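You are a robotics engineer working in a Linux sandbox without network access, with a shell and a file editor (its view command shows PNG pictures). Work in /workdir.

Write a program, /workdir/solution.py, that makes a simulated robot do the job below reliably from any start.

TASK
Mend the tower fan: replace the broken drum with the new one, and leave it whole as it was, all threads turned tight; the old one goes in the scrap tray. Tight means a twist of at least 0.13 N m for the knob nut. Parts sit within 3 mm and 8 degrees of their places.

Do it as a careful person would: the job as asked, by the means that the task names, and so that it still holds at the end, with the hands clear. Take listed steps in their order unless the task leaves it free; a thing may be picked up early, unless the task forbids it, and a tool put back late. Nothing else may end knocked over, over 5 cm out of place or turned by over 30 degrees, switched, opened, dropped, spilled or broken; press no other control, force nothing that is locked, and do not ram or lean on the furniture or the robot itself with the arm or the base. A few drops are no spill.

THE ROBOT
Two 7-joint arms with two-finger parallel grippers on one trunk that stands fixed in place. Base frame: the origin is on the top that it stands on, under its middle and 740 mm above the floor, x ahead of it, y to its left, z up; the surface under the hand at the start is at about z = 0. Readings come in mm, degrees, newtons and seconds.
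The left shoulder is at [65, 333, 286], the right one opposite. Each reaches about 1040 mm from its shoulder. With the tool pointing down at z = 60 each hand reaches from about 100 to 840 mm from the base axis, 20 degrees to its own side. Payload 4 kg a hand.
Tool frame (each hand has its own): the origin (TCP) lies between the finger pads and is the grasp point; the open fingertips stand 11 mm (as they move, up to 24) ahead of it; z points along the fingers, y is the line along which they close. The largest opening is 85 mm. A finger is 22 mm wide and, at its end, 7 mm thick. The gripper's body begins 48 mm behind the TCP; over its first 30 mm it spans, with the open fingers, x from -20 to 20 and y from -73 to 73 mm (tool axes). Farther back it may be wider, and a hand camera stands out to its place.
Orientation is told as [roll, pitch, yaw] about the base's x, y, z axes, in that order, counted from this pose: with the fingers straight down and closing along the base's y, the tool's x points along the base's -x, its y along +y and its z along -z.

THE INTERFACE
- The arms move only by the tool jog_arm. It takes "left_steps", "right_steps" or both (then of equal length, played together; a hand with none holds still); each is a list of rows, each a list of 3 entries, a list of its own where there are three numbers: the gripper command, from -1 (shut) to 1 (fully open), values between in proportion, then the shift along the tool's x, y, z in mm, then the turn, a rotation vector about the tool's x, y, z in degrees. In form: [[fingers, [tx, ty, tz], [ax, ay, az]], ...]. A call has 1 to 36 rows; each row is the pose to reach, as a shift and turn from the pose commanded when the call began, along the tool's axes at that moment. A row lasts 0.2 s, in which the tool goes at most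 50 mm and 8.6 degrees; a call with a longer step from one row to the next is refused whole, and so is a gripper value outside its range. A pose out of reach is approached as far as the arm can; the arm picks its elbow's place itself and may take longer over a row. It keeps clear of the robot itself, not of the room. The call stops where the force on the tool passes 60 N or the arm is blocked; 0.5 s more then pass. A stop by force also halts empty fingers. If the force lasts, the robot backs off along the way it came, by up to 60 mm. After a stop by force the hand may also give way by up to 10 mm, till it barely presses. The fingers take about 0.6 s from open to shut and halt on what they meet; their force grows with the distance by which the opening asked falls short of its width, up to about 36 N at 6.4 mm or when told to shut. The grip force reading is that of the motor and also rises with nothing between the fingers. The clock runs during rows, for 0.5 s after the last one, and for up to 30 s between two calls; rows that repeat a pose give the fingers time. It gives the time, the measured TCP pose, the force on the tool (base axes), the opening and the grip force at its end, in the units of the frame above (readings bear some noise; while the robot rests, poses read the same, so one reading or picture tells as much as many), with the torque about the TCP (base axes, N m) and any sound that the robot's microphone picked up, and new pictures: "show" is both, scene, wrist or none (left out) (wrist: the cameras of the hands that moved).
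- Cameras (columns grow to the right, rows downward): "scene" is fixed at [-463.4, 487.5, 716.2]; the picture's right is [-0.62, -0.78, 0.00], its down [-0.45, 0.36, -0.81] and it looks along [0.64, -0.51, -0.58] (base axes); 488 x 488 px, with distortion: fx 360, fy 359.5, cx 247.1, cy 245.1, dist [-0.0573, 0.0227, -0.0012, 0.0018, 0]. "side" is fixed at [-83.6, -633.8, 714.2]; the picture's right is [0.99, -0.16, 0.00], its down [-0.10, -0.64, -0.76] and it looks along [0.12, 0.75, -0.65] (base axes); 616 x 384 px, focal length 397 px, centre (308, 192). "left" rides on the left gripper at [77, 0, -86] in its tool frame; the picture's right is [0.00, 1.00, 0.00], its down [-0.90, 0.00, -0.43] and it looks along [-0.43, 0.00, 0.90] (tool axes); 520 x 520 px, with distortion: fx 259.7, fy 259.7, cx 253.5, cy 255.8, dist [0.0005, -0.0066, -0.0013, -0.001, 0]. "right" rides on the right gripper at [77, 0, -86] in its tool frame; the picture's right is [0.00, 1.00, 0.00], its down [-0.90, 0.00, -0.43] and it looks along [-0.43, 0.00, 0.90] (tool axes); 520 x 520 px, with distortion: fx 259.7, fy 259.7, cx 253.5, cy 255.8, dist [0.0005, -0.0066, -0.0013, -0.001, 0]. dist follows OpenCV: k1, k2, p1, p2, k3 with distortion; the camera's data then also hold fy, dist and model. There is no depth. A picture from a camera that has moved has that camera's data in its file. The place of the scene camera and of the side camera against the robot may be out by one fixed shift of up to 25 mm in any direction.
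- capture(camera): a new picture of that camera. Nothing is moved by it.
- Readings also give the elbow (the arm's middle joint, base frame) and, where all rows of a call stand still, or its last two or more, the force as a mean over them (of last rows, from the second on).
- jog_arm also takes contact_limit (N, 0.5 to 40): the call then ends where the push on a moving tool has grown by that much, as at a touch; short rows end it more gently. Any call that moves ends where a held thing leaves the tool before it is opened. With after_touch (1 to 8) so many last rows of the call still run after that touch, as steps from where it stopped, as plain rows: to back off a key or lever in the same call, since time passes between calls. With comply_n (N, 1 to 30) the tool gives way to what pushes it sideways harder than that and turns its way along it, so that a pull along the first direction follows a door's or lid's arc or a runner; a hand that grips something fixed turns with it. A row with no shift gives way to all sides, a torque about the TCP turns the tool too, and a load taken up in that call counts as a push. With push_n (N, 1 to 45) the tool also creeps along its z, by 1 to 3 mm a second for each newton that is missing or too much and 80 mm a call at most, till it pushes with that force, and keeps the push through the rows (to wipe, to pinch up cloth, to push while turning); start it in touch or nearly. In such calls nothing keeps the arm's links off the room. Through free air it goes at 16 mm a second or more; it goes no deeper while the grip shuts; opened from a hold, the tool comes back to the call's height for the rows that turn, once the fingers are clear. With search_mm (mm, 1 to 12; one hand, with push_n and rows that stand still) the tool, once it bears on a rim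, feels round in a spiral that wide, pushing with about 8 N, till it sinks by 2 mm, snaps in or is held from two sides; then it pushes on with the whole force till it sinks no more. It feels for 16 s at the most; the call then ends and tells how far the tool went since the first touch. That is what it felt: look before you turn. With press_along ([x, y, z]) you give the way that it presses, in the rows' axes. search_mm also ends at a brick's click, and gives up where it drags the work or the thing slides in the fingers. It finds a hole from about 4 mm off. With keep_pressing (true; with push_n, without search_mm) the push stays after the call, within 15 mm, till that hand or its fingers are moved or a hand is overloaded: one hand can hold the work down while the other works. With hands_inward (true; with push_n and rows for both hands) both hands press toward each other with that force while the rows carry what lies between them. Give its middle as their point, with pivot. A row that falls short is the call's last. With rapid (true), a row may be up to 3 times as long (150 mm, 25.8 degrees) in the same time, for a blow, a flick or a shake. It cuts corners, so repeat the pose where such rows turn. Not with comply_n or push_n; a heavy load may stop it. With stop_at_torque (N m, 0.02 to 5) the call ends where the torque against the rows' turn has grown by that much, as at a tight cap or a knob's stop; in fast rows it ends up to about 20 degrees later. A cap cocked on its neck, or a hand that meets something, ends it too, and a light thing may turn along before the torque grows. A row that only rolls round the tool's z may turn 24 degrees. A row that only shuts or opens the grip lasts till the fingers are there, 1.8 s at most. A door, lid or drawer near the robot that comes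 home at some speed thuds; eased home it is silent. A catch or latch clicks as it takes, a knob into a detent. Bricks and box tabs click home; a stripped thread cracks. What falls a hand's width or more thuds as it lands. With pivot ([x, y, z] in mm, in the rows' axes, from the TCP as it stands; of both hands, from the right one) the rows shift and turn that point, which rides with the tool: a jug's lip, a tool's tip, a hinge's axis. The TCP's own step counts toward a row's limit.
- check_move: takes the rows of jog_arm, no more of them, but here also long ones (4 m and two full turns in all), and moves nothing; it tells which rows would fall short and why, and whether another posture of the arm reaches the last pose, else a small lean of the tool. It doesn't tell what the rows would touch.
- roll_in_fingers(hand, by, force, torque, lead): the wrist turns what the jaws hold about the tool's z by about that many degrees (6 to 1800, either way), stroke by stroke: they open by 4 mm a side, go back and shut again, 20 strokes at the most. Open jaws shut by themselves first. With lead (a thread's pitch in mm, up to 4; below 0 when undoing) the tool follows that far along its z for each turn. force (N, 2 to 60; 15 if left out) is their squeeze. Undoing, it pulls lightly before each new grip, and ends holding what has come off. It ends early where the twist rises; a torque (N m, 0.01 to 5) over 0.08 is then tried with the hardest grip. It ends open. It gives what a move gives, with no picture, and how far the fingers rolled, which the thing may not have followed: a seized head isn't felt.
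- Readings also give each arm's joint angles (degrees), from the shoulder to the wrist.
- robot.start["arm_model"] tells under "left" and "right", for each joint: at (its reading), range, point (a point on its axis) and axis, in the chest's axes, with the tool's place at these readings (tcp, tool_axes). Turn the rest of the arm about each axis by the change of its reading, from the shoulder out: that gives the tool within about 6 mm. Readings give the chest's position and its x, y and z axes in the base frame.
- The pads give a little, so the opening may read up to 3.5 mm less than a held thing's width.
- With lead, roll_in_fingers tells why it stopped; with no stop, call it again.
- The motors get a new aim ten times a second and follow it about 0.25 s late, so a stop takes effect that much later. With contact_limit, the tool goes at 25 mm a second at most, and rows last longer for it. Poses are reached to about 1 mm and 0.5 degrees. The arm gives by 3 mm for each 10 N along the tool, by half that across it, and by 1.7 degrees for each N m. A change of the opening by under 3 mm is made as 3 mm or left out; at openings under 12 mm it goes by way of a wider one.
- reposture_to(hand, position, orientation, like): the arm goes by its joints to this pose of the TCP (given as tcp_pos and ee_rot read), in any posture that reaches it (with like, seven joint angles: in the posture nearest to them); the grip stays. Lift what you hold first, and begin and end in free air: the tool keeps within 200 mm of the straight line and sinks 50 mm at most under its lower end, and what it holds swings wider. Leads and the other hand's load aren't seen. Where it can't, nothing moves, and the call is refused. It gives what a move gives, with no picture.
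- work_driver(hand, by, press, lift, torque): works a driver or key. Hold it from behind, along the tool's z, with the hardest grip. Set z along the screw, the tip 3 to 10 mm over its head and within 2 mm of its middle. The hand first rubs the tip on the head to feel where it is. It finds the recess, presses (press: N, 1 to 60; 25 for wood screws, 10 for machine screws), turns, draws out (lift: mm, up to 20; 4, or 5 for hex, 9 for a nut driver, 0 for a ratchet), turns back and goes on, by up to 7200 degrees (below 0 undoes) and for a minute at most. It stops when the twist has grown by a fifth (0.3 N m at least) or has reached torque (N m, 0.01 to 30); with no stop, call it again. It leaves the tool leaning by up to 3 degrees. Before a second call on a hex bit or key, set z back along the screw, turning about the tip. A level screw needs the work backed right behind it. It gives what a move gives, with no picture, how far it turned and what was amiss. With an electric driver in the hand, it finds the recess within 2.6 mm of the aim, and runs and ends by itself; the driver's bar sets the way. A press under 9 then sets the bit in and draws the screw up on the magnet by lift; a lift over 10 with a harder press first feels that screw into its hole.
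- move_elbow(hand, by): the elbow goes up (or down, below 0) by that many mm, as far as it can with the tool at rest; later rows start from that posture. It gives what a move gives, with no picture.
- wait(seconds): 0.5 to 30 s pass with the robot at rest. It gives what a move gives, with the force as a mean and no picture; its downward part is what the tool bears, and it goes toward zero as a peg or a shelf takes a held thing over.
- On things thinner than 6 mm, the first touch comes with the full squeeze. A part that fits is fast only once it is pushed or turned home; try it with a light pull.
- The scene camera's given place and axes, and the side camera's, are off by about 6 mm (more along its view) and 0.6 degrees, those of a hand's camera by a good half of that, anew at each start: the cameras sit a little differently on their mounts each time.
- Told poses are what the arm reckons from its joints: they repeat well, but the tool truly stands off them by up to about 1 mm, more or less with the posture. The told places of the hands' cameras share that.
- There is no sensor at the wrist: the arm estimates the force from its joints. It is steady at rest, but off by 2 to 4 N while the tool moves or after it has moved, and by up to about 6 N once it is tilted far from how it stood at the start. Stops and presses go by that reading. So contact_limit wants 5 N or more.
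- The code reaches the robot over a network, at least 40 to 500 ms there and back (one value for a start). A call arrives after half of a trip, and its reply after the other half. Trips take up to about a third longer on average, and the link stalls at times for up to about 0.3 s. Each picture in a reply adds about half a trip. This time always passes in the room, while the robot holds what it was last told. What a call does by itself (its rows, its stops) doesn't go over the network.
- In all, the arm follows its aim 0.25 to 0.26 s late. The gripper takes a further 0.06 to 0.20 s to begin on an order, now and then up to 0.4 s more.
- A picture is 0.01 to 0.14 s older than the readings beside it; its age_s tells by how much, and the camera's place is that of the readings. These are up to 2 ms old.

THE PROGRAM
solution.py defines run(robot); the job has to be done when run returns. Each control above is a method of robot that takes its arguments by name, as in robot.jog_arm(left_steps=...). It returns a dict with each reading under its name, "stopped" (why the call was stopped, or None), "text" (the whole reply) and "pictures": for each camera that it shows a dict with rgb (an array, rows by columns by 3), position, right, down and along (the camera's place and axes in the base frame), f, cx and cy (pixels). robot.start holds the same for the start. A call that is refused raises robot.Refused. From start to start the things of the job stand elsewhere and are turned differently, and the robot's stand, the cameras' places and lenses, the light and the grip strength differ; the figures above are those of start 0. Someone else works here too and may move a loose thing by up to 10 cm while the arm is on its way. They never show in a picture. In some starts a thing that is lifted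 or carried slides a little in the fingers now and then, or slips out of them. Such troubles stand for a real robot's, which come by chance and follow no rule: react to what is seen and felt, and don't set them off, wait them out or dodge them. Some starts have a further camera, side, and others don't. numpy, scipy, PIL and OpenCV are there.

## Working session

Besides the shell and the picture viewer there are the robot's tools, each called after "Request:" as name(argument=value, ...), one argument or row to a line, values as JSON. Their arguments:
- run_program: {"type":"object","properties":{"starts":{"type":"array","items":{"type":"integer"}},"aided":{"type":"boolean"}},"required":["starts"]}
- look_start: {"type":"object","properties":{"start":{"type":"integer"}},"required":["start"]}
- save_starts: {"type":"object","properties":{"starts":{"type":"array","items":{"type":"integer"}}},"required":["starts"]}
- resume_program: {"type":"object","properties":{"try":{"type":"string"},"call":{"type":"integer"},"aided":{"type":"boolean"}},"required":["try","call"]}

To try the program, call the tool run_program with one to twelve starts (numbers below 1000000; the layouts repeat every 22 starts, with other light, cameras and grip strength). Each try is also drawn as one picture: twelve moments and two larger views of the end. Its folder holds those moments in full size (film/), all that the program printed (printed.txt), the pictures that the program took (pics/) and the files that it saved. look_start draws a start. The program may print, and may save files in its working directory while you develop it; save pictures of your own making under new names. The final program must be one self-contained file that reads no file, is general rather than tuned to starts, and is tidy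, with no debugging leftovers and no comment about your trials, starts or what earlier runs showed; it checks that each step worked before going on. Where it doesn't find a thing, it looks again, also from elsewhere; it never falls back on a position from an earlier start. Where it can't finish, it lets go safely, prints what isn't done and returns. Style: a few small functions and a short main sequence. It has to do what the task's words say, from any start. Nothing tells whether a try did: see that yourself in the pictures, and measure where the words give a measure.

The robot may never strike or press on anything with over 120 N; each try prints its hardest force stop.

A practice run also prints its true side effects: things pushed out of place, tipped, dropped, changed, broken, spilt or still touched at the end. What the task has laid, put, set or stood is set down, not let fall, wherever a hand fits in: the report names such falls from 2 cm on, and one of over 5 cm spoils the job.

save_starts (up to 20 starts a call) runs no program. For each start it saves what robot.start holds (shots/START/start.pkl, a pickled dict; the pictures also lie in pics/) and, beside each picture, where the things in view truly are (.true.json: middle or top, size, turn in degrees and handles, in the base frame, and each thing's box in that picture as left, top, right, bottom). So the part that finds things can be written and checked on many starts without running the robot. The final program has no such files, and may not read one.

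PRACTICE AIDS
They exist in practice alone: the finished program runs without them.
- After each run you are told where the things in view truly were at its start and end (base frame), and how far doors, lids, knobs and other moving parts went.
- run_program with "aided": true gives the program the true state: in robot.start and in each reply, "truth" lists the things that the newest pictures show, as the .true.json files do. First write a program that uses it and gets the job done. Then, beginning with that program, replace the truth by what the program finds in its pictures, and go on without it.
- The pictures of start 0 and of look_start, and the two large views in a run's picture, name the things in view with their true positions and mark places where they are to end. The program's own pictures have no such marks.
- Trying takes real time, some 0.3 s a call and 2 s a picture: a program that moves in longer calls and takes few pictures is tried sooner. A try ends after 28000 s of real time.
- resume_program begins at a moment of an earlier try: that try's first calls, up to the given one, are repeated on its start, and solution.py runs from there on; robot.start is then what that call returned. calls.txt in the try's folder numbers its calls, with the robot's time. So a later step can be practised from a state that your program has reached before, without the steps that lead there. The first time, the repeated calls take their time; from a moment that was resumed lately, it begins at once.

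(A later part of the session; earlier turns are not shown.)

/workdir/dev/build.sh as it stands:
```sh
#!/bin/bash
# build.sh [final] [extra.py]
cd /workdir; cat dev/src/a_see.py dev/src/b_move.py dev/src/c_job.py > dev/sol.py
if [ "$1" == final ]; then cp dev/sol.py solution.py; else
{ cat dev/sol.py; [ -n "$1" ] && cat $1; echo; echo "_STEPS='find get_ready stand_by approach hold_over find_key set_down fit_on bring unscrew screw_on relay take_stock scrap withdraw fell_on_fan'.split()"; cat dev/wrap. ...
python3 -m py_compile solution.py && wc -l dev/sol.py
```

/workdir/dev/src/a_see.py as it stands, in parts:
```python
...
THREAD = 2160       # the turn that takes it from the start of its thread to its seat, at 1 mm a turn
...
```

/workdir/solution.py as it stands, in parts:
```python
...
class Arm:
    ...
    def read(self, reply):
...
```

Request:
run_program(
  starts=[110,111,113,115,117,119,121,123,124],
  aided=true,
)

```text
start 110: the program ran to its end; ended at 763 s after 360 calls; force stops 0; side effects: none; picture: runs/044_start110/film.png
truly, at the start (base frame, mm): tower fan foot middle [159.0, 67.0, 74.0], turned -62.0 degrees; drum middle [112.0, 232.0, 45.0], turned -49.0 degrees; louvre sleeve middle [159.0, 67.0, 75.0], turned -62.0 degrees; top plate middle [159.0, 67.0, 131.0], turned -62.0 degrees; knob nut middle [159.0, 67.0, 147.0], turned -62.0 degrees; broken drum middle [159.0, 67.0, 76.0], turned -62.0 degrees; scrap tray top [31.0, -187.0, 4.0], turned -79.0 degrees; tower fan leaflet middle [393.0, 262.0, 133.0], turned -74.0 degrees; blower drum carton middle [450.0, -320.0, 55.0], turned -88.0 degrees
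truly, at the end (base frame, mm): tower fan foot middle [155.0, 63.0, 74.0], turned -64.0 degrees; drum middle [155.0, 62.0, 76.0], turned -64.0 degrees; louvre sleeve middle [155.0, 62.0, 75.0], turned -62.0 degrees; top plate middle [155.0, 62.0, 131.0], turned 5.0 degrees; knob nut middle [155.0, 63.0, 147.0], turned -58.0 degrees; broken drum middle [31.0, -186.0, 49.0], turned 11.0 degrees; scrap tray top [31.0, -187.0, 4.0], turned -79.0 degrees; tower fan leaflet middle [393.0, 262.0, 133.0], turned -74.0 degrees; blower drum carton middle [450.0, -320.0, 55.0], turned -88.0 degrees; scrap tray middle [31.0, -187.0, 14.0], turned -79.0 degrees
Trouble: the knob nut isn't where it was
upset knob nut tilt 0 at call 167

start 111: the program ran to its end; ended at 537 s after 276 calls; force stops 0; side effects: none; picture: runs/044_start111/film.png
truly, at the start (base frame, mm): tower fan foot middle [254.0, 89.0, 74.0], turned -174.0 degrees; drum middle [217.0, -101.0, 45.0], turned -71.0 degrees; louvre sleeve middle [254.0, 89.0, 75.0], turned -174.0 degrees; top plate middle [254.0, 89.0, 131.0], turned -174.0 degrees; knob nut middle [254.0, 89.0, 147.0], turned -174.0 degrees; broken drum middle [254.0, 89.0, 76.0], turned -174.0 degrees; scrap tray top [74.0, -174.0, 4.0], turned -70.0 degrees; tower fan leaflet middle [487.0, 24.0, 133.0], turned -84.0 degrees
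truly, at the end (base frame, mm): tower fan foot middle [254.0, 88.0, 74.0], turned -170.0 degrees; drum middle [217.0, -101.0, 45.0], turned -71.0 degrees; louvre sleeve middle [352.0, 571.0, 29.0], turned 175.0 degrees; top plate middle [276.0, 226.0, 7.0], turned -130.0 degrees; knob nut middle [350.0, -102.0, 9.0], turned -25.0 degrees; broken drum middle [254.0, 88.0, 76.0], turned -170.0 degrees; scrap tray top [74.0, -174.0, 4.0], turned -70.0 degrees; tower fan leaflet middle [487.0, 24.0, 133.0], turned -84.0 degrees; scrap tray middle [74.0, -174.0, 14.0], turned -70.0 degrees
upset knob nut tilt 180 at call 186
Trouble: the hand can't set the sleeve down there
Trouble: the hand can't set the sleeve down there
Trouble: the hand can't set the sleeve down there
Trouble: the hand can't set the sleeve down there
Trouble: the hand can't set the sleeve down there
Trouble: the hand can't set the sleeve down there
Trouble: the hand can't set the sleeve down there
Trouble: the hand can't set the sleeve down there
sabotage gave up
upset sleeve tilt 0 at call 208
Trouble: the sleeve is not to be found
Trouble: the hand can't set the sleeve down there
Trouble: the hand can't set the sleeve down there
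Trouble: the hand can't set the sleeve down there
Trouble: the hand can't set the sleeve down there
Trouble: the hand can't set the sleeve down there
Trouble: the hand can't set the sleeve down there
Trouble: the hand can't set the sleeve down there
Trouble: it keeps going wrong
Trouble: the hand can't set the sleeve down there
Trouble: the hand can't set the sleeve down there
Trouble: the hand can't set the sleeve down there
Trouble: the hand can't set the sleeve down there
Trouble: the hand can't set the sleeve down there
Trouble: the hand can't set the sleeve down there
Trouble: the hand can't set the sleeve down there
Not done: scrap the broken drum, put on the new drum, put back the sleeve, put back the top plate, screw the knob nut tight, check the scrap tray

start 113: the program ran to its end; ended at 2168 s after 1103 calls; force stops 1, the hardest at 60 N; side effects: none; picture: runs/044_start113/film.png
truly, at the start (base frame, mm): tower fan foot middle [233.0, -200.0, 74.0], turned -23.0 degrees; drum middle [49.0, -152.0, 45.0], turned 145.0 degrees; louvre sleeve middle [233.0, -200.0, 75.0], turned -23.0 degrees; top plate middle [233.0, -200.0, 131.0], turned -23.0 degrees; knob nut middle [233.0, -200.0, 147.0], turned -23.0 degrees; broken drum middle [233.0, -200.0, 76.0], turned -23.0 degrees; scrap tray top [363.0, -390.0, 4.0], turned 171.0 degrees; tower fan leaflet middle [395.0, -86.0, 133.0], turned -49.0 degrees; scrap tray middle [363.0, -390.0, 14.0], turned 171.0 degrees
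truly, at the end (base frame, mm): tower fan foot middle [235.0, -214.0, 74.0], turned 22.0 degrees; drum middle [236.0, -214.0, 76.0], turned -156.0 degrees; louvre sleeve middle [235.0, -215.0, 75.0], turned 19.0 degrees; top plate middle [236.0, -214.0, 135.0], turned -45.0 degrees; knob nut middle [101.0, -174.0, 9.0], turned 99.0 degrees; broken drum middle [362.0, -390.0, 49.0], turned -38.0 degrees; scrap tray top [363.0, -390.0, 4.0], turned 171.0 degrees; tower fan leaflet middle [424.0, -70.0, 133.0], turned -24.0 degrees; scrap tray middle [363.0, -390.0, 14.0], turned 171.0 degrees
Trouble: the right hand was held up: stopped in row 11 (right hand): the force on the tool passed its limit at 60 N (the readings are from after the stop); the commanded pose is now the measured one
Trouble: the right hand was held up: stopped in row 17 (right hand): the arm was blocked (hand on something outside); the commanded pose is now the measured one
Trouble: the left hand was held up: stopped in row 16 (left hand): the arm was blocked; the commanded pose is now the measured one
Trouble: row 1 steps farther than a row can; nothing moved
Trouble: row 1 steps farther than a row can; nothing moved
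Trouble: row 1 steps farther than a row can; nothing moved
Trouble: the left hand was held up: stopped in row 18 (left hand): the arm was blocked; the commanded pose is now the measured one
Trouble: the top plate isn't where it was
sabotage gave up
upset top plate tilt 90 at call 215
Trouble: the top plate is not to be found
Trouble: the fingers meet something at the sleeve
Trouble: the sleeve isn't where it was
Trouble: the fingers missed the knob nut
Trouble: the fan isn't where it was
Trouble: the knob nut doesn't tighten
Trouble: the knob nut doesn't tighten
Trouble: the knob nut doesn't tighten
Trouble: the knob nut doesn't tighten
Trouble: the knob nut doesn't tighten
Trouble: the knob nut doesn't tighten
Not done: screw the knob nut tight, check the scrap tray

start 115: the program ran to its end; ended at 1045 s after 414 calls; force stops 0; side effects: none; picture: runs/044_start115/film.png
truly, at the start (base frame, mm): tower fan foot middle [201.0, 175.0, 74.0], turned -93.0 degrees; drum middle [201.0, 30.0, 45.0], turned 112.0 degrees; louvre sleeve middle [201.0, 175.0, 75.0], turned -93.0 degrees; top plate middle [201.0, 175.0, 131.0], turned -93.0 degrees; knob nut middle [201.0, 175.0, 147.0], turned -93.0 degrees; broken drum middle [201.0, 175.0, 76.0], turned -93.0 degrees; scrap tray top [154.0, -174.0, 4.0], turned -104.0 degrees; tower fan leaflet middle [432.0, 186.0, 133.0], turned -71.0 degrees
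truly, at the end (base frame, mm): tower fan foot middle [203.0, 180.0, 74.0], turned -97.0 degrees; drum middle [202.0, 180.0, 76.0], turned 155.0 degrees; louvre sleeve middle [157.0, 28.0, 53.0], turned 144.0 degrees; top plate middle [301.0, -25.0, 7.0], turned -99.0 degrees; knob nut middle [75.0, 176.0, 9.0], turned -56.0 degrees; broken drum middle [155.0, -173.0, 49.0], turned 146.0 degrees; scrap tray top [154.0, -174.0, 4.0], turned -104.0 degrees; tower fan leaflet middle [432.0, 186.0, 133.0], turned -71.0 degrees; scrap tray middle [154.0, -174.0, 14.0], turned -104.0 degrees
Trouble: no hand can bring the knob nut to its place
Trouble: no hand can bring the knob nut to its place
Trouble: no hand can bring the knob nut to its place
Trouble: no hand can bring the knob nut to its place
Trouble: no hand can bring the knob nut to its place
Trouble: no hand can bring the knob nut to its place
Trouble: no hand can bring the knob nut to its place
Trouble: no hand can bring the knob nut to its place
sabotage gave up
upset knob nut tilt 0 at call 159
upset sleeve tilt 180 at call 205
Trouble: the sleeve doesn't go home
Trouble: the hand can't set the sleeve down there
Trouble: the hand can't set the sleeve down there
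Trouble: the hand can't set the sleeve down there
Trouble: the hand can't set the sleeve down there
Trouble: the hand can't set the sleeve down there
Trouble: the hand can't set the sleeve down there
Trouble: the hand can't set the sleeve down there
Not done: put back the sleeve, put back the top plate, screw the knob nut tight, check the scrap tray

start 117: the program did not end by itself; ended at 16614 s after 17289 calls; force stops 1, the hardest at 65 N; side effects: tw knob is still touched; picture: runs/044_start117/film.png
truly, at the start (base frame, mm): tower fan foot middle [119.0, -187.0, 74.0], turned -62.0 degrees; drum middle [215.0, -336.0, 45.0], turned 79.0 degrees; louvre sleeve middle [119.0, -187.0, 75.0], turned -62.0 degrees; top plate middle [119.0, -187.0, 131.0], turned -62.0 degrees; knob nut middle [119.0, -187.0, 147.0], turned -62.0 degrees; broken drum middle [119.0, -187.0, 76.0], turned -62.0 degrees; scrap tray top [169.0, -607.0, 4.0], turned -91.0 degrees; tower fan leaflet middle [450.0, -351.0, 133.0], turned -84.0 degrees; blower drum carton middle [500.0, -720.0, 55.0], turned -88.0 degrees; scrap tray middle [169.0, -607.0, 14.0], turned -91.0 degrees
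truly, at the end (base frame, mm): tower fan foot middle [118.0, -188.0, 74.0], turned -63.0 degrees; drum middle [118.0, -188.0, 76.0], turned 76.0 degrees; louvre sleeve middle [119.0, -188.0, 75.0], turned -64.0 degrees; top plate middle [119.0, -188.0, 131.0], turned 139.0 degrees; knob nut middle [118.0, -188.0, 153.0], turned 125.0 degrees; broken drum middle [163.0, -620.0, 49.0], turned 142.0 degrees; scrap tray top [169.0, -607.0, 4.0], turned -91.0 degrees; scrap tray middle [169.0, -607.0, 14.0], turned -91.0 degrees; tower fan leaflet middle [450.0, -351.0, 133.0], turned -84.0 degrees
Trouble: the left hand was held up: stopped in row 7 (left hand): the arm was blocked (upper arm on something outside); the commanded pose is now the measured one
Trouble: the left hand finds no way
Trouble: the top plate isn't where it was
Trouble: the top plate isn't where it was
upset top plate tilt 0 at call 242

start 119: the program ran to its end; ended at 675 s after 311 calls; force stops 0; side effects: none; picture: runs/044_start119/film.png
truly, at the start (base frame, mm): tower fan foot middle [145.0, 55.0, 74.0], turned 73.0 degrees; drum middle [147.0, 165.0, 45.0], turned -61.0 degrees; louvre sleeve middle [145.0, 55.0, 75.0], turned 73.0 degrees; top plate middle [145.0, 55.0, 131.0], turned 73.0 degrees; knob nut middle [145.0, 55.0, 147.0], turned 73.0 degrees; broken drum middle [145.0, 55.0, 76.0], turned 73.0 degrees; scrap tray top [0.0, 172.0, 4.0], turned -87.0 degrees
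truly, at the end (base frame, mm): tower fan foot middle [145.0, 56.0, 74.0], turned 70.0 degrees; drum middle [145.0, 56.0, 76.0], turned -73.0 degrees; louvre sleeve middle [145.0, 56.0, 75.0], turned 71.0 degrees; top plate middle [145.0, 56.0, 131.0], turned 72.0 degrees; knob nut middle [145.0, 56.0, 147.0], turned 31.0 degrees; broken drum middle [1.0, 172.0, 49.0], turned 94.0 degrees; scrap tray top [0.0, 172.0, 4.0], turned -87.0 degrees; scrap tray middle [0.0, 172.0, 14.0], turned -87.0 degrees
Trouble: sabotage: no plan
Trouble: sabotage: no plan
Trouble: sabotage: no plan
Trouble: sabotage: no plan
Trouble: sabotage: no plan
Trouble: sabotage: no plan
Trouble: sabotage: no plan
Trouble: sabotage: no plan
sabotage gave up
upset knob nut tilt 0 at call 134

start 121: the program ran to its end; ended at 1920 s after 810 calls; force stops 0; side effects: none; picture: runs/044_start121/film.png
truly, at the start (base frame, mm): tower fan foot middle [86.0, -91.0, 74.0], turned -30.0 degrees; drum middle [186.0, -181.0, 45.0], turned 158.0 degrees; louvre sleeve middle [86.0, -91.0, 75.0], turned -30.0 degrees; top plate middle [86.0, -91.0, 131.0], turned -30.0 degrees; knob nut middle [86.0, -91.0, 147.0], turned -30.0 degrees; scrap tray top [395.0, -453.0, 4.0], turned -16.0 degrees; scrap tray middle [395.0, -453.0, 14.0], turned -16.0 degrees; blower drum carton middle [721.0, -297.0, 55.0], turned -43.0 degrees; tower fan leaflet middle [230.0, 29.0, 133.0], turned -45.0 degrees
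truly, at the end (base frame, mm): tower fan foot middle [92.0, -88.0, 74.0], turned -35.0 degrees; drum middle [92.0, -88.0, 76.0], turned -164.0 degrees; louvre sleeve middle [92.0, -87.0, 75.0], turned -37.0 degrees; top plate middle [92.0, -87.0, 131.0], turned 36.0 degrees; knob nut middle [92.0, -88.0, 147.0], turned -66.0 degrees; broken drum middle [391.0, -453.0, 49.0], turned -46.0 degrees; scrap tray top [395.0, -453.0, 4.0], turned -16.0 degrees; tower fan leaflet middle [230.0, 29.0, 133.0], turned -45.0 degrees; scrap tray middle [395.0, -453.0, 14.0], turned -16.0 degrees
Trouble: no hand can bring the knob nut to its place
Trouble: no hand can bring the knob nut to its place
Trouble: no hand can bring the knob nut to its place
Trouble: no hand can bring the knob nut to its place
Trouble: no hand can bring the knob nut to its place
Trouble: no hand can bring the knob nut to its place
Trouble: no hand can bring the knob nut to its place
Trouble: no hand can bring the knob nut to its place
sabotage gave up
upset knob nut tilt 0 at call 161
upset sleeve tilt 180 at call 210
Trouble: the sleeve doesn't go home
Trouble: the sleeve doesn't go home
Trouble: the sleeve doesn't go home
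Trouble: the left hand was held up: stopped in row 12 (left hand): the arm was blocked (upper arm on something outside); the commanded pose is now the measured one

start 123: the program ran to its end; ended at 1113 s after 688 calls; force stops 0; side effects: none; picture: runs/044_start123/film.png
truly, at the start (base frame, mm): tower fan foot middle [321.0, -248.0, 74.0], turned -28.0 degrees; drum middle [187.0, -312.0, 45.0], turned 82.0 degrees; louvre sleeve middle [321.0, -248.0, 75.0], turned -28.0 degrees; top plate middle [321.0, -248.0, 131.0], turned -28.0 degrees; knob nut middle [321.0, -248.0, 147.0], turned -28.0 degrees; broken drum middle [321.0, -248.0, 76.0], turned -28.0 degrees; scrap tray top [260.0, -516.0, 4.0], turned -142.0 degrees; tower fan leaflet middle [520.0, -195.0, 133.0], turned -89.0 degrees; scrap tray middle [260.0, -516.0, 14.0], turned -142.0 degrees
truly, at the end (base frame, mm): tower fan foot middle [323.0, -250.0, 74.0], turned -27.0 degrees; drum middle [187.0, -312.0, 45.0], turned 82.0 degrees; louvre sleeve middle [200.0, -100.0, 53.0], turned -31.0 degrees; top plate middle [175.0, -201.0, 7.0], turned -40.0 degrees; knob nut middle [493.0, 331.0, 9.0], turned 118.0 degrees; broken drum middle [322.0, -250.0, 76.0], turned -27.0 degrees; scrap tray top [260.0, -516.0, 4.0], turned -142.0 degrees; tower fan leaflet middle [520.0, -195.0, 133.0], turned -89.0 degrees
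Trouble: the hand can't set the knob nut down there
Trouble: the hand can't set the knob nut down there
Trouble: the hand can't set the knob nut down there
Trouble: the hand can't set the knob nut down there
Trouble: the hand can't set the knob nut down there
Trouble: the hand can't set the knob nut down there
Trouble: the hand can't set the knob nut down there
Trouble: the hand can't set the knob nut down there
sabotage gave up
upset knob nut tilt 0 at call 148
Trouble: the knob nut is not to be found
Trouble: the knob nut is not to be found
Trouble: the knob nut is not to be found
Trouble: the knob nut is not to be found
Trouble: the knob nut is not to be found
Trouble: the knob nut is not to be found
Trouble: the knob nut is not to be found
Trouble: the knob nut is not to be found
Trouble: it keeps going wrong
Trouble: the knob nut is not to be found
Trouble: the knob nut is not to be found
Trouble: the knob nut is not to be found
Trouble: the knob nut is not to be found
Trouble: the knob nut is not to be found
Trouble: the knob nut is not to be found
Trouble: the knob nut is not to be found
Not done: scrap the broken drum, put on the new drum, put back the sleeve, put back the top plate, screw the knob nut tight, check the scrap tray

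start 124: the program ran to its end; ended at 662 s after 352 calls; force stops 0; side effects: none; picture: runs/044_start124/film.png
truly, at the start (base frame, mm): tower fan foot middle [218.0, -180.0, 74.0], turned -155.0 degrees; drum middle [184.0, -336.0, 45.0], turned -39.0 degrees; louvre sleeve middle [218.0, -180.0, 75.0], turned -155.0 degrees; top plate middle [218.0, -180.0, 131.0], turned -155.0 degrees; knob nut middle [218.0, -180.0, 147.0], turned -155.0 degrees; broken drum middle [218.0, -180.0, 76.0], turned -155.0 degrees; scrap tray top [147.0, -603.0, 4.0], turned -61.0 degrees; tower fan leaflet middle [420.0, -341.0, 133.0], turned -87.0 degrees; blower drum carton middle [500.0, -720.0, 55.0], turned -88.0 degrees
truly, at the end (base frame, mm): tower fan foot middle [218.0, -181.0, 74.0], turned -156.0 degrees; drum middle [218.0, -181.0, 76.0], turned -35.0 degrees; louvre sleeve middle [218.0, -181.0, 75.0], turned -155.0 degrees; top plate middle [218.0, -181.0, 131.0], turned -89.0 degrees; knob nut middle [218.0, -181.0, 147.0], turned -157.0 degrees; broken drum middle [146.0, -601.0, 49.0], turned 38.0 degrees; scrap tray top [147.0, -603.0, 4.0], turned -61.0 degrees; scrap tray middle [147.0, -603.0, 14.0], turned -61.0 degrees; tower fan leaflet middle [420.0, -341.0, 133.0], turned -87.0 degrees
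Trouble: the knob nut isn't where it was
Trouble: sabotage: no plan
Trouble: sabotage: no plan
Trouble: sabotage: no plan
Trouble: sabotage: no plan
Trouble: sabotage: no plan
Trouble: sabotage: no plan
Trouble: sabotage: no plan
sabotage gave up
upset knob nut tilt 0 at call 149
```

```bash
cd /workdir; mv dev/src dev/src_044_flip_rejected; cp -r dev/src_043 dev/src; dev/build.sh final; md5sum solution.py runs/043_start162/solution.py
L=runs/044_start117/log.txt; grep -nE "> screw_on|> fit_on|= lower knob|TROUBLE" $L | tail -8 | cut -c1-140; grep "= holds" $L | head -8 | cut -c1-80; grep -c "= holds" $L; grep "= holds" $L | tail -3 | cut -c1-80; dev/kn 044 117 17000 17014; grep -E "choose_worker" $L | cut -c1-100
```

```text
1245 dev/sol.py
5396b2a1c0a2d61a1f34a6a9f0bdde72  solution.py
5396b2a1c0a2d61a1f34a6a9f0bdde72  runs/043_start162/solution.py
360: 384.1 #210 ! TROUBLE in bring the top plate isn't where it was
391: 400.5 #221 ! TROUBLE in approach the top plate isn't where it was
578: 537.8 #317 > fit_on left 
618: 563.8 #337 > fit_on left 
733: 677.3 #395 > fit_on left 
744: 683.8 #401 > screw_on
774: 698.4 #415 > fit_on left 
780: 703.4 #420 = lower knob nut 0.2 cpu 0.0
 724.6 #439 = holds False undone 2116 cpu 0.1
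1
 724.6 #439 = holds False undone 2116 cpu 0.1
#17000 n10 {'push_n': 9, 'sat': 0.3} turn 127.0 z 164.5 yaw -132.2 Fz 4.7 T -0.18
#17001 n10 {'push_n': 9, 'sat': 0.3} turn 127.0 z 164.5 yaw -132.2 Fz 4.6 T -0.17
#17002 n10 {'push_n': 9, 'sat': 0.3} turn 127.0 z 164.5 yaw -132.2 Fz 4.7 T -0.17
#17003 n10 {'push_n': 9, 'sat': 0.3} turn 127.0 z 164.5 yaw -132.2 Fz 4.4 T -0.18
#17004 n10 {'push_n': 9, 'sat': 0.3} turn 127.0 z 164.5 yaw -132.2 Fz 4.6 T -0.18
#17005 n10 {'push_n': 9, 'sat': 0.3} turn 127.0 z 164.5 yaw -132.2 Fz 4.3 T -0.18
#17006 n10 {'push_n': 9, 'sat': 0.3} turn 127.0 z 164.5 yaw -132.2 Fz 4.5 T -0.18
#17007 n10 {'push_n': 9, 'sat': 0.3} turn 127.0 z 164.5 yaw -132.2 Fz 4.7 T -0.19
#17008 n10 {'push_n': 9, 'sat': 0.3} turn 127.0 z 164.5 yaw -132.2 Fz 4.4 T -0.18
#17009 n10 {'push_n': 9, 'sat': 0.3} turn 127.0 z 164.5 yaw -132.2 Fz 4.4 T -0.18
#17010 n10 {'push_n': 9, 'sat': 0.3} turn 127.0 z 164.5 yaw -132.2 Fz 4.5 T -0.17
#17011 n10 {'push_n': 9, 'sat': 0.3} turn 127.0 z 164.5 yaw -132.2 Fz 4.5 T -0.18
#17012 n10 {'push_n': 9, 'sat': 0.3} turn 127.0 z 164.5 yaw -132.2 Fz 4.8 T -0.18
#17013 n10 {'push_n': 9, 'sat': 0.3} turn 127.0 z 164.5 yaw -132.2 Fz 4.7 T -0.17
#17014 n10 {'push_n': 9, 'sat': 0.3} turn 127.0 z 164.5 yaw -132.2 Fz 4.5 T -0.17
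  20.0 #12 = choose_worker left [-78.8, 71.2] cpu 0.0
```

```bash
cd /workdir; md5sum solution.py runs/043_start162/solution.py; wc -l solution.py; ls dev dev/src; cat dev/build.sh; grep -n "while " solution.py
```

```text
5396b2a1c0a2d61a1f34a6a9f0bdde72  solution.py
5396b2a1c0a2d61a1f34a6a9f0bdde72  runs/043_start162/solution.py
1245 solution.py
dev:
build.sh
caps.py
colstat.py
ds.py
e1.py
e10.py
e2.py
e20.py
e3.py
e4.py
e5.py
e6.py
e7.py
e8.py
e9.py
events.py
fake.py
fk
geo.py
ih.py
kn
lg
lib0.py
mont.py
ov.py
ov2.py
sol.py
solution_dev_036.py
src
src_017
src_018b
src_022
src_024
src_030
src_033
src_036
src_041
src_043
src_044_flip_rejected
t1.py
t10.py
t11.py
t12.py
t13.py
t14.py
t15.py
t16.py
t17.py
t18.py
t19.py
t2.py
t20.py
t21.py
t21s.py
t22.py
t23.py
t24.py
t25.py
t26.py
t27.py
t28.py
t29.py
t3.py
t30.py
t31.py
t4.py
t5.py
t6.py
t7.py
t8.py
t9.py
tl.py
vm.py
wrap.py
x1.py
x_drop.py
x_drop2.py
x_drop3.py
x_flip.py
x_lie.py
x_nip.py
x_twist.py

dev/src:
a_see.py
b_move.py
c_job.py
#!/bin/bash
# build.sh [final] [extra.py]
cd /workdir; cat dev/src/a_see.py dev/src/b_move.py dev/src/c_job.py > dev/sol.py
if [ "$1" == final ]; then cp dev/sol.py solution.py; else
{ cat dev/sol.py; [ -n "$1" ] && cat $1; echo; echo "_STEPS='find get_ready stand_by approach hold_over find_key set_down fit_on bring unscrew screw_on relay take_stock scrap withdraw fell_on_fan'.split()"; cat dev/wrap.py; } > solution.py; fi
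python3 -m py_compile solution.py && wc -l dev/sol.py
20:GENTLE = 11         # the push while the twist is felt; under more, the fingers would slide down on to the plate
1111:        while self.undone < 2 * THREAD:
1148:        while self.undone > -THREAD / 2:
1237:        while steps:
```

```bash
cd /workdir; sed -n 1020,1245p solution.py; ls -la --time-style=full-iso runs | tail -50
```

```text
        arm.line(raised(target, tip + 6))
        arm.settle(raised(target, tip + 2.5))
        height = self.lower(arm, place)
        for _ in range(3):
            if height < HOME:
                break
            if part is self.sleeve and height < 8:
                self.find_key(arm, place)
            else:
                arm.jog([arm.row()] * 2, push_n=8, search_mm=3)
            height = self.lower(arm, place)
        if not -4 < height < HOME:
            arm.line(raised(arm.pose, tip + 20 - height), 15)
            raise Trouble(f"the {part.name} doesn't go home")

    def leave(self, arm, goal):
        """Bring the held part to the goal and see that it is there."""
        part = arm.held
        place = self.hold_over(arm, goal)
        if goal == self.on_fan:
            self.fit_on(arm, place)
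            self.stack.append(part)
        else:
            self.set_down(arm, place)
        part.pose, arm.held = place, None
        if part is not self.knob or goal != self.on_fan:
            self.let_go(arm, part)
            self.expect(part, self.room.look(arm.name))

    def bring(self, part, goal):
        """Bring a part to the goal, by way of a spot on the bench where one grasp can't do it."""
        for _ in range(4):
            cost, arm, grasp, stage = self.next_stage(part, goal)
            if cost >= BLOCKED:
                self.expect(part, self.look_over(part.pose[:3, 3]))
                break
            self.approach(arm, part, grasp)
            self.close_on(arm, part)
            self.hold(arm, part)
            arm.line(raised(arm.pose, self.lift(part, part.pose)), 15)
            self.leave(arm, stage)
            if stage == goal:
                return
        raise Trouble(f"no hand can bring the {part.name} to its place")

    # ---- the knob nut

    def heading(self):
        """The worker's heading, counted as its stroke is."""
        return self.stroke.mean() + wrap(bearing(self.worker.pose[:3, 1]) + 90 - self.stroke.mean())

    def take_knob(self, heading):
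        grasp = tool((0, 0, self.knob.grip), heading - bearing(self.knob.pose[:3, 0]))
        self.approach(self.worker, self.knob, grasp)
        self.close_on(self.worker, self.knob)

    def turn_knob(self, angle, push=0, **options):
        """Turn the gripped knob by up to the angle; where it may be stiff, slowly and pushing the fan down."""
        arm, before = self.worker, self.heading()
        if push and arm.force[2] < push / 2:
            arm.jog([arm.row()] * 3, push_n=push)
        if push:
            stopped = arm.roll(min(angle, 160), 6, push_n=push, **options)
        else:
            stopped = arm.roll(max(angle, 40 - self.undone), push_n=9, **options)
        self.undone += self.heading() - before
        self.place_stack()
        return stopped

    def comes_off(self):
        """Lift the gripped knob; if the fan comes along, let it down again."""
        arm = self.worker
        self.expect(self.fan, self.room.look(arm.name), 50)
        self.hold(arm, self.knob)
        arm.line(raised(arm.pose, self.lift(self.knob, self.knob.pose)), 5)
        view, rise = self.watch_slide(arm), arm.height_over(self.knob.pose)
        stays, follows = (view.locate(self.plate, raised(self.plate.pose, z), (1.5, 1.5, 1))[1] for z in (0, rise))
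        if stays > follows + 0.05:
            self.undone = THREAD
            return True
        arm.line(raised(arm.pose, -rise), 3)
        arm.held = None
        self.stack.append(self.knob)
        return False

    def unscrew(self):
        """Undo the knob nut and lay it aside, unless it is off already."""
        if self.knob not in self.stack:
            return
        arm, (low, high) = self.worker, self.stroke
        self.take_knob(low)
        while self.undone < 2 * THREAD:
            guard = {"stop_at_torque": 0.3} if self.undone > THREAD - 360 else {}     # off its thread it may jam
            jammed = self.turn_knob(high - low, FIRM * (self.undone < SNUG), **guard)
            if self.undone > THREAD + (0 if jammed else 200) and self.comes_off():
                return self.leave(arm, self.on_bench)
            self.regrip(arm, self.knob, low - self.heading())
        self.undone = 0
        raise Trouble("the knob nut doesn't come off")

    def run_down(self):
        """Give the knob a stroke toward its seat; tells whether it may be there."""
        low, high = self.stroke
        if not low + 30 < self.heading() < high + 10:
            self.regrip(self.worker, self.knob, high - self.heading())
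        turn = max(low - self.heading(), -10 - self.undone)
        return self.turn_knob(turn, GENTLE * (self.undone < SNUG), stop_at_torque=0.3) or self.undone <= 0

    def holds(self):
        """Whether the knob stands up to a twist in a fresh grip. Weak fingers slip round it and sink."""
        arm, twists = self.worker, []
        self.regrip(arm, self.knob, self.stroke[1] - self.heading())
        height = arm.pose[2, 3]
        for _ in range(7):
            self.turn_knob(-4, GENTLE)
            twists.append(arm.twist)
            slipping = arm.pose[2, 3] < height - 2
            if sum(twists[-3:]) / 3 > (TIGHT / 3 if slipping else TIGHT):
                return True
        return False

    def screw_on(self):
        """Set the knob nut on its thread, run it down until it holds, and give it a last hard twist."""
        arm = self.worker
        if self.knob in self.stack:
            self.take_knob(self.stroke[1])
        else:
            self.bring(self.knob, self.on_fan)
        while self.undone > -THREAD / 2:
            if self.undone > 0 and not self.run_down():
                continue
            if self.holds() and (self.undone < 0 or self.holds()):      # twice, if it is sooner than due
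                if self.undone > THREAD / 4:
                    self.let_go(arm, self.knob)
                    self.unscrew()
                    break
                self.turn_knob(-20, FIRM)
                arm.line(raised(arm.pose, 1))
                self.let_go(arm, self.knob)
                return self.expect(self.fan, self.room.look(arm.name), 50)
        raise Trouble("the knob nut doesn't tighten")

    # ---- the steps as a whole

    def scrap(self):
        """See that the broken drum is in the tray, and bring it there if it isn't."""
        if self.old not in self.stack:
            view = self.look_over(self.old.pose[:3, 3])
            self.expect(self.old, view)
            if self.host(self.old.pose) is self.tray:
                return self.expect(self.tray, view)
        self.bring(self.old, self.in_tray)

    def take_stock(self, views=None):
        """Find what is lost, set down what is held, and get a hand ready for the fan."""
        room = self.room
        for thing in room.things:
            if thing.lost and thing not in self.stack:
                views = views or [room.look(name) for name in room.cameras]
                self.find(thing, views)
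        for arm in room.arms:
            if arm.held:
                self.leave(arm, self.on_bench)
        if self.station is None or apart(self.station, self.fan.pose) > 15:
            self.choose_worker()
        if self.worker.mount is None:
            self.calibrate()

    def begin(self):
        for arm in self.room.arms:
            self.room.get_ready(arm)
        self.take_stock(self.room.first_views)

    def back_off(self):
        """Open fingers that carry nothing, and raise hands that are low."""
        for arm in self.room.arms:
            if not arm.held and not arm.opening:
                arm.grip(arm.width + 24)
            if arm.pose[2, 3] < 195:
                arm.line(raised(arm.pose, min(200 - arm.pose[2, 3], 100)), 20)

    def persist(self, step, *arguments):
        """Do a step; after trouble, put things straight and do it again."""
        for attempt in range(ATTEMPTS):
            try:
                if attempt:
                    self.back_off()
                    self.take_stock()
                return step(*arguments)
            except (Trouble, self.room.robot.Refused) as trouble:
                print("Trouble:", trouble)
        raise Trouble("it keeps going wrong")

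    def withdraw(self):
        """Leave both hands empty and clear of the work."""
        self.back_off()
        for arm in self.room.arms:
            if arm.held:
                self.lower(arm, frame())
                self.let_go(arm, arm.held)
            if arm.pose[2, 3] < 300:
                self.room.stand_by(arm)


def run(robot):
    job = Job(robot)
    steps = [("find the fan, the new drum and the tray", job.begin),
             ("take off the knob nut", job.unscrew),
             ("take off the top plate", job.bring, job.plate, job.on_bench),
             ("take off the sleeve", job.bring, job.sleeve, job.on_bench),
             ("scrap the broken drum", job.scrap),
             ("put on the new drum", job.bring, job.new, job.on_fan),
             ("put back the sleeve", job.bring, job.sleeve, job.on_fan),
             ("put back the top plate", job.bring, job.plate, job.on_fan),
             ("screw the knob nut tight", job.screw_on),
             ("check the scrap tray", job.scrap)]
    try:
        while steps:
            job.persist(*steps[0][1:])
            steps.pop(0)
    except Trouble:
        print("Not done:", ", ".join(step[0] for step in steps))
    try:
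        job.withdraw()
    except (Trouble, robot.Refused) as trouble:
        print("The hands may not be clear:", trouble)
drwxr-xr-x   4 agent agent  4096 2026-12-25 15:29:36.762267891 +0000 038_start126
drwxr-xr-x   4 agent agent  4096 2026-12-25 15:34:33.974267891 +0000 039_start126
drwxr-xr-x   4 agent agent  4096 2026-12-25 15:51:46.298267891 +0000 040_start105
drwxr-xr-x   4 agent agent  4096 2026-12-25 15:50:10.422267891 +0000 040_start126
drwxr-xr-x   4 agent agent  4096 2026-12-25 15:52:34.694267891 +0000 040_start128
drwxr-xr-x   4 agent agent  4096 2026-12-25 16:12:37.990267891 +0000 041_start140
drwxr-xr-x   4 agent agent  4096 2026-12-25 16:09:57.214267891 +0000 041_start141
drwxr-xr-x   4 agent agent  4096 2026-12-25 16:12:36.962267891 +0000 041_start142
drwxr-xr-x   4 agent agent  4096 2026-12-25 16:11:48.274267891 +0000 041_start143
drwxr-xr-x   4 agent agent  4096 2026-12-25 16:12:11.746267891 +0000 041_start144
drwxr-xr-x   4 agent agent  4096 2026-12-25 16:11:51.430267891 +0000 041_start145
drwxr-xr-x   4 agent agent  4096 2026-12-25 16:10:52.710267891 +0000 041_start146
drwxr-xr-x   4 agent agent  4096 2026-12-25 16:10:27.574267891 +0000 041_start147
drwxr-xr-x   4 agent agent  4096 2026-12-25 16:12:30.894267891 +0000 041_start148
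drwxr-xr-x   4 agent agent  4096 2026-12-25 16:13:48.390267891 +0000 041_start149
drwxr-xr-x   4 agent agent  4096 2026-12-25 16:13:20.486267891 +0000 041_start150
drwxr-xr-x   4 agent agent  4096 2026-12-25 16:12:40.426267891 +0000 041_start151
drwxr-xr-x   4 agent agent  4096 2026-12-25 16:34:54.542267891 +0000 042_start141
drwxr-xr-x   4 agent agent  4096 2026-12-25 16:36:49.750267891 +0000 042_start144
drwxr-xr-x   4 agent agent  4096 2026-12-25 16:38:51.786267891 +0000 042_start152
drwxr-xr-x   4 agent agent  4096 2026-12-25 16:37:42.570267891 +0000 042_start153
drwxr-xr-x   4 agent agent  4096 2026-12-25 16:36:30.862267891 +0000 042_start154
drwxr-xr-x   4 agent agent  4096 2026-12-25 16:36:04.122267891 +0000 042_start155
drwxr-xr-x   4 agent agent  4096 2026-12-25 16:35:39.830267891 +0000 042_start156
drwxr-xr-x   4 agent agent  4096 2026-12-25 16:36:08.342267891 +0000 042_start157
drwxr-xr-x   4 agent agent  4096 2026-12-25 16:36:48.978267891 +0000 042_start158
drwxr-xr-x   4 agent agent  4096 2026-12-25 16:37:10.570267891 +0000 042_start159
drwxr-xr-x   4 agent agent  4096 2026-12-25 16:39:01.370267891 +0000 042_start160
drwxr-xr-x   4 agent agent  4096 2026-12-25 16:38:36.450267891 +0000 042_start161
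drwxr-xr-x   4 agent agent  4096 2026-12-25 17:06:21.426267891 +0000 043_start162
drwxr-xr-x   4 agent agent  4096 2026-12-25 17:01:57.246267891 +0000 043_start163
drwxr-xr-x   4 agent agent  4096 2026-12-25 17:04:56.722267891 +0000 043_start164
drwxr-xr-x   4 agent agent  4096 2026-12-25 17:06:17.378267891 +0000 043_start165
drwxr-xr-x   4 agent agent  4096 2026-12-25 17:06:26.570267891 +0000 043_start166
drwxr-xr-x   4 agent agent  4096 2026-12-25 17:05:28.442267891 +0000 043_start167
drwxr-xr-x   4 agent agent  4096 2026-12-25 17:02:31.806267891 +0000 043_start168
drwxr-xr-x   4 agent agent  4096 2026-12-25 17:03:01.338267891 +0000 043_start169
drwxr-xr-x   4 agent agent  4096 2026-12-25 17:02:31.738267891 +0000 043_start170
drwxr-xr-x   4 agent agent  4096 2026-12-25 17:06:38.502267891 +0000 043_start171
drwxr-xr-x   4 agent agent  4096 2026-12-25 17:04:39.902267891 +0000 043_start172
drwxr-xr-x   4 agent agent  4096 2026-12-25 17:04:26.274267891 +0000 043_start173
drwxr-xr-x   4 agent agent  4096 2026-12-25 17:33:09.794267891 +0000 044_start110
drwxr-xr-x   4 agent agent  4096 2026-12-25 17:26:33.818267891 +0000 044_start111
drwxr-xr-x   4 agent agent  4096 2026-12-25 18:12:14.822267891 +0000 044_start113
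drwxr-xr-x   4 agent agent  4096 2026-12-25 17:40:59.266267891 +0000 044_start115
drwxr-xr-x   4 agent agent  4096 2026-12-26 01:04:07.250267891 +0000 044_start117
drwxr-xr-x   4 agent agent  4096 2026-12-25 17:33:08.986267891 +0000 044_start119
drwxr-xr-x   4 agent agent  4096 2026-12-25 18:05:23.878267891 +0000 044_start121
drwxr-xr-x   4 agent agent 12288 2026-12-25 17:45:12.378267891 +0000 044_start123
drwxr-xr-x   4 agent agent  4096 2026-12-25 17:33:32.198267891 +0000 044_start124
```

```bash
cd /workdir; sed -n 1,40p solution.py; grep -n "def roll" -A22 solution.py; for d in runs/043_start*; do echo -n "$d: "; wc -l < $d/calls.txt; done; head -5 runs/043_start162/calls.txt; grep -c stop_at_torque runs/043_start*/calls.txt; diff -r dev/src dev/src_043 && echo same
```

```text
"""Mend the tower fan: take it apart, swap the broken drum for the new one, and put it together.

Lengths are in mm and angles in degrees. A pose is a 4 x 4 matrix in the base frame.
"""
from collections import deque
from contextlib import suppress

import cv2
import numpy as np
from numpy.linalg import inv, norm
from scipy.optimize import least_squares
from scipy.spatial.transform import Rotation

OUTLINE = 120       # points sought along an outline
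ROD_TOP = 148       # height of the tip of the fan's rod
KNOB_SEAT = 138     # height of the tight knob nut
THREAD = 2160       # the turn that takes it from the start of its thread to its seat, at 1 mm a turn
SNUG = 150          # within this turn of its seat the knob nut may be stiff
FIRM = 26           # the push (N) that keeps the fan from turning under the hardest twist
GENTLE = 11         # the push while the twist is felt; under more, the fingers would slide down on to the plate
TIGHT = 0.26        # the twist (N m) that counts as tight: 0.13 and the noise of its reading
HOME = 2.4          # a part that stands less than this over its seat is home
SEEN = 0.25         # the score from which a view counts as showing a thing
TRUST = 0.15        # the benefit of the doubt for the place where it was last seen
ATTEMPTS = 8        # how often a step is tried
UPPER_ARM, FOREARM, WRIST = 420.8, 314.3, 309.5
GIVE = 0.55         # how far the aim lies beyond the tool for each newton of push
BLOCKED = 100       # the cost from which a pose is impossible
HOVER = 70          # from how far back the hand looks at what it is about to take
HEADINGS = np.arange(0, 360, 10)


class Trouble(Exception):
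    """A step did not work."""


class NoWay(Trouble):
    """A hand finds no free way to where it should go."""


391:    def roll(self, angle, stride=13, **options):
392-        """Turn the upright tool counterclockwise, seen from above."""
393-        shares = np.linspace(0, 1, int(abs(angle) / stride) + 2)[1:]
394-        return self.jog([self.row(turn=(0, 0, -angle * share)) for share in shares], **options)
395-
396-    def height_over(self, place):
397-        """How high the held part is over a place."""
398-        return (self.pose @ self.in_hand)[2, 3] - place[2, 3]
399-
400-    def raise_elbow(self):
401-        self.read(self.robot.move_elbow(hand=self.name, by=250))
402-        self.aim = self.pose
403-
404-    def mind_elbow(self, play):
405-        """Raise the elbow if it has strayed from where it is reckoned to be."""
406-        elbow, lean, _ = self.posture(self.pose)
407-        if norm(elbow - self.elbow) > play and lean * np.sign(self.joints[1]) > 6:
408-            self.raise_elbow()
409-
410-    def polar(self, poses):
411-        """Azimuth and distance from the shoulder, height, heading against the azimuth, pitch."""
412-        out = poses[..., :2, 3] - self.shoulder[:2]
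413-        heading = wrap(bearing(poses[..., :3, 1]) + 90 - bearing(out))
runs/043_start162: 405
runs/043_start163: 304
runs/043_start164: 364
runs/043_start165: 399
runs/043_start166: 425
runs/043_start167: 332
runs/043_start168: 329
runs/043_start169: 324
runs/043_start170: 302
runs/043_start171: 578
runs/043_start172: 412
runs/043_start173: 351
1 2.2 s check_move
2 4.2 s jog_arm
3 4.5 s capture
4 6.3 s check_move
5 9.9 s jog_arm
runs/043_start162/calls.txt:0
runs/043_start163/calls.txt:0
runs/043_start164/calls.txt:0
runs/043_start165/calls.txt:0
runs/043_start166/calls.txt:0
runs/043_start167/calls.txt:0
runs/043_start168/calls.txt:0
runs/043_start169/calls.txt:0
runs/043_start170/calls.txt:0
runs/043_start171/calls.txt:0
runs/043_start172/calls.txt:0
runs/043_start173/calls.txt:0
same
```

```bash
cd /workdir; python3 - <<'E'
p='dev/src/c_job.py'; s=open(p).read()
a="        while self.undone < 2 * THREAD:\n"
b="        for _ in range(STROKES):\n            if self.undone >= 2 * THREAD:\n                break\n"
assert s.count(a)==1; s=s.replace(a,b)
a="        while self.undone > -THREAD / 2:\n"
b="        for _ in range(STROKES):\n            if self.undone <= -THREAD / 2:\n                break\n"
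assert s.count(a)==1; s=s.replace(a,b)
open(p,'w').write(s)
p='dev/src/a_see.py'; s=open(p).read()
a="ATTEMPTS = 8        # how often a step is tried\n"
assert s.count(a)==1; s=s.replace(a,a+"STROKES = 80        # the most strokes that the knob nut is given in one attempt\n")
open(p,'w').write(s)
E
dev/build.sh final; diff runs/043_start162/solution.py solution.py; grep -n "stroke" solution.py | head
```

```text
1250 dev/sol.py
25a26
> STROKES = 80        # the most strokes that the knob nut is given in one attempt
1111c1112,1114
<         while self.undone < 2 * THREAD:
---
>         for _ in range(STROKES):
>             if self.undone >= 2 * THREAD:
>                 break
1148c1151,1153
<         while self.undone > -THREAD / 2:
---
>         for _ in range(STROKES):
>             if self.undone <= -THREAD / 2:
>                 break
26:STROKES = 80        # the most strokes that the knob nut is given in one attempt
686:        self.stroke = None      # the headings between which it can roll there
876:        """Choose the arm that stands best at the fan, and the longest stroke that it has there."""
887:        cost, self.worker, self.stroke = min(options, key=lambda option: option[0])
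1069:        """The worker's heading, counted as its stroke is."""
1070:        return self.stroke.mean() + wrap(bearing(self.worker.pose[:3, 1]) + 90 - self.stroke.mean())
1110:        arm, (low, high) = self.worker, self.stroke
1124:        """Give the knob a stroke toward its seat; tells whether it may be there."""
1125:        low, high = self.stroke
1134:        self.regrip(arm, self.knob, self.stroke[1] - self.heading())
```

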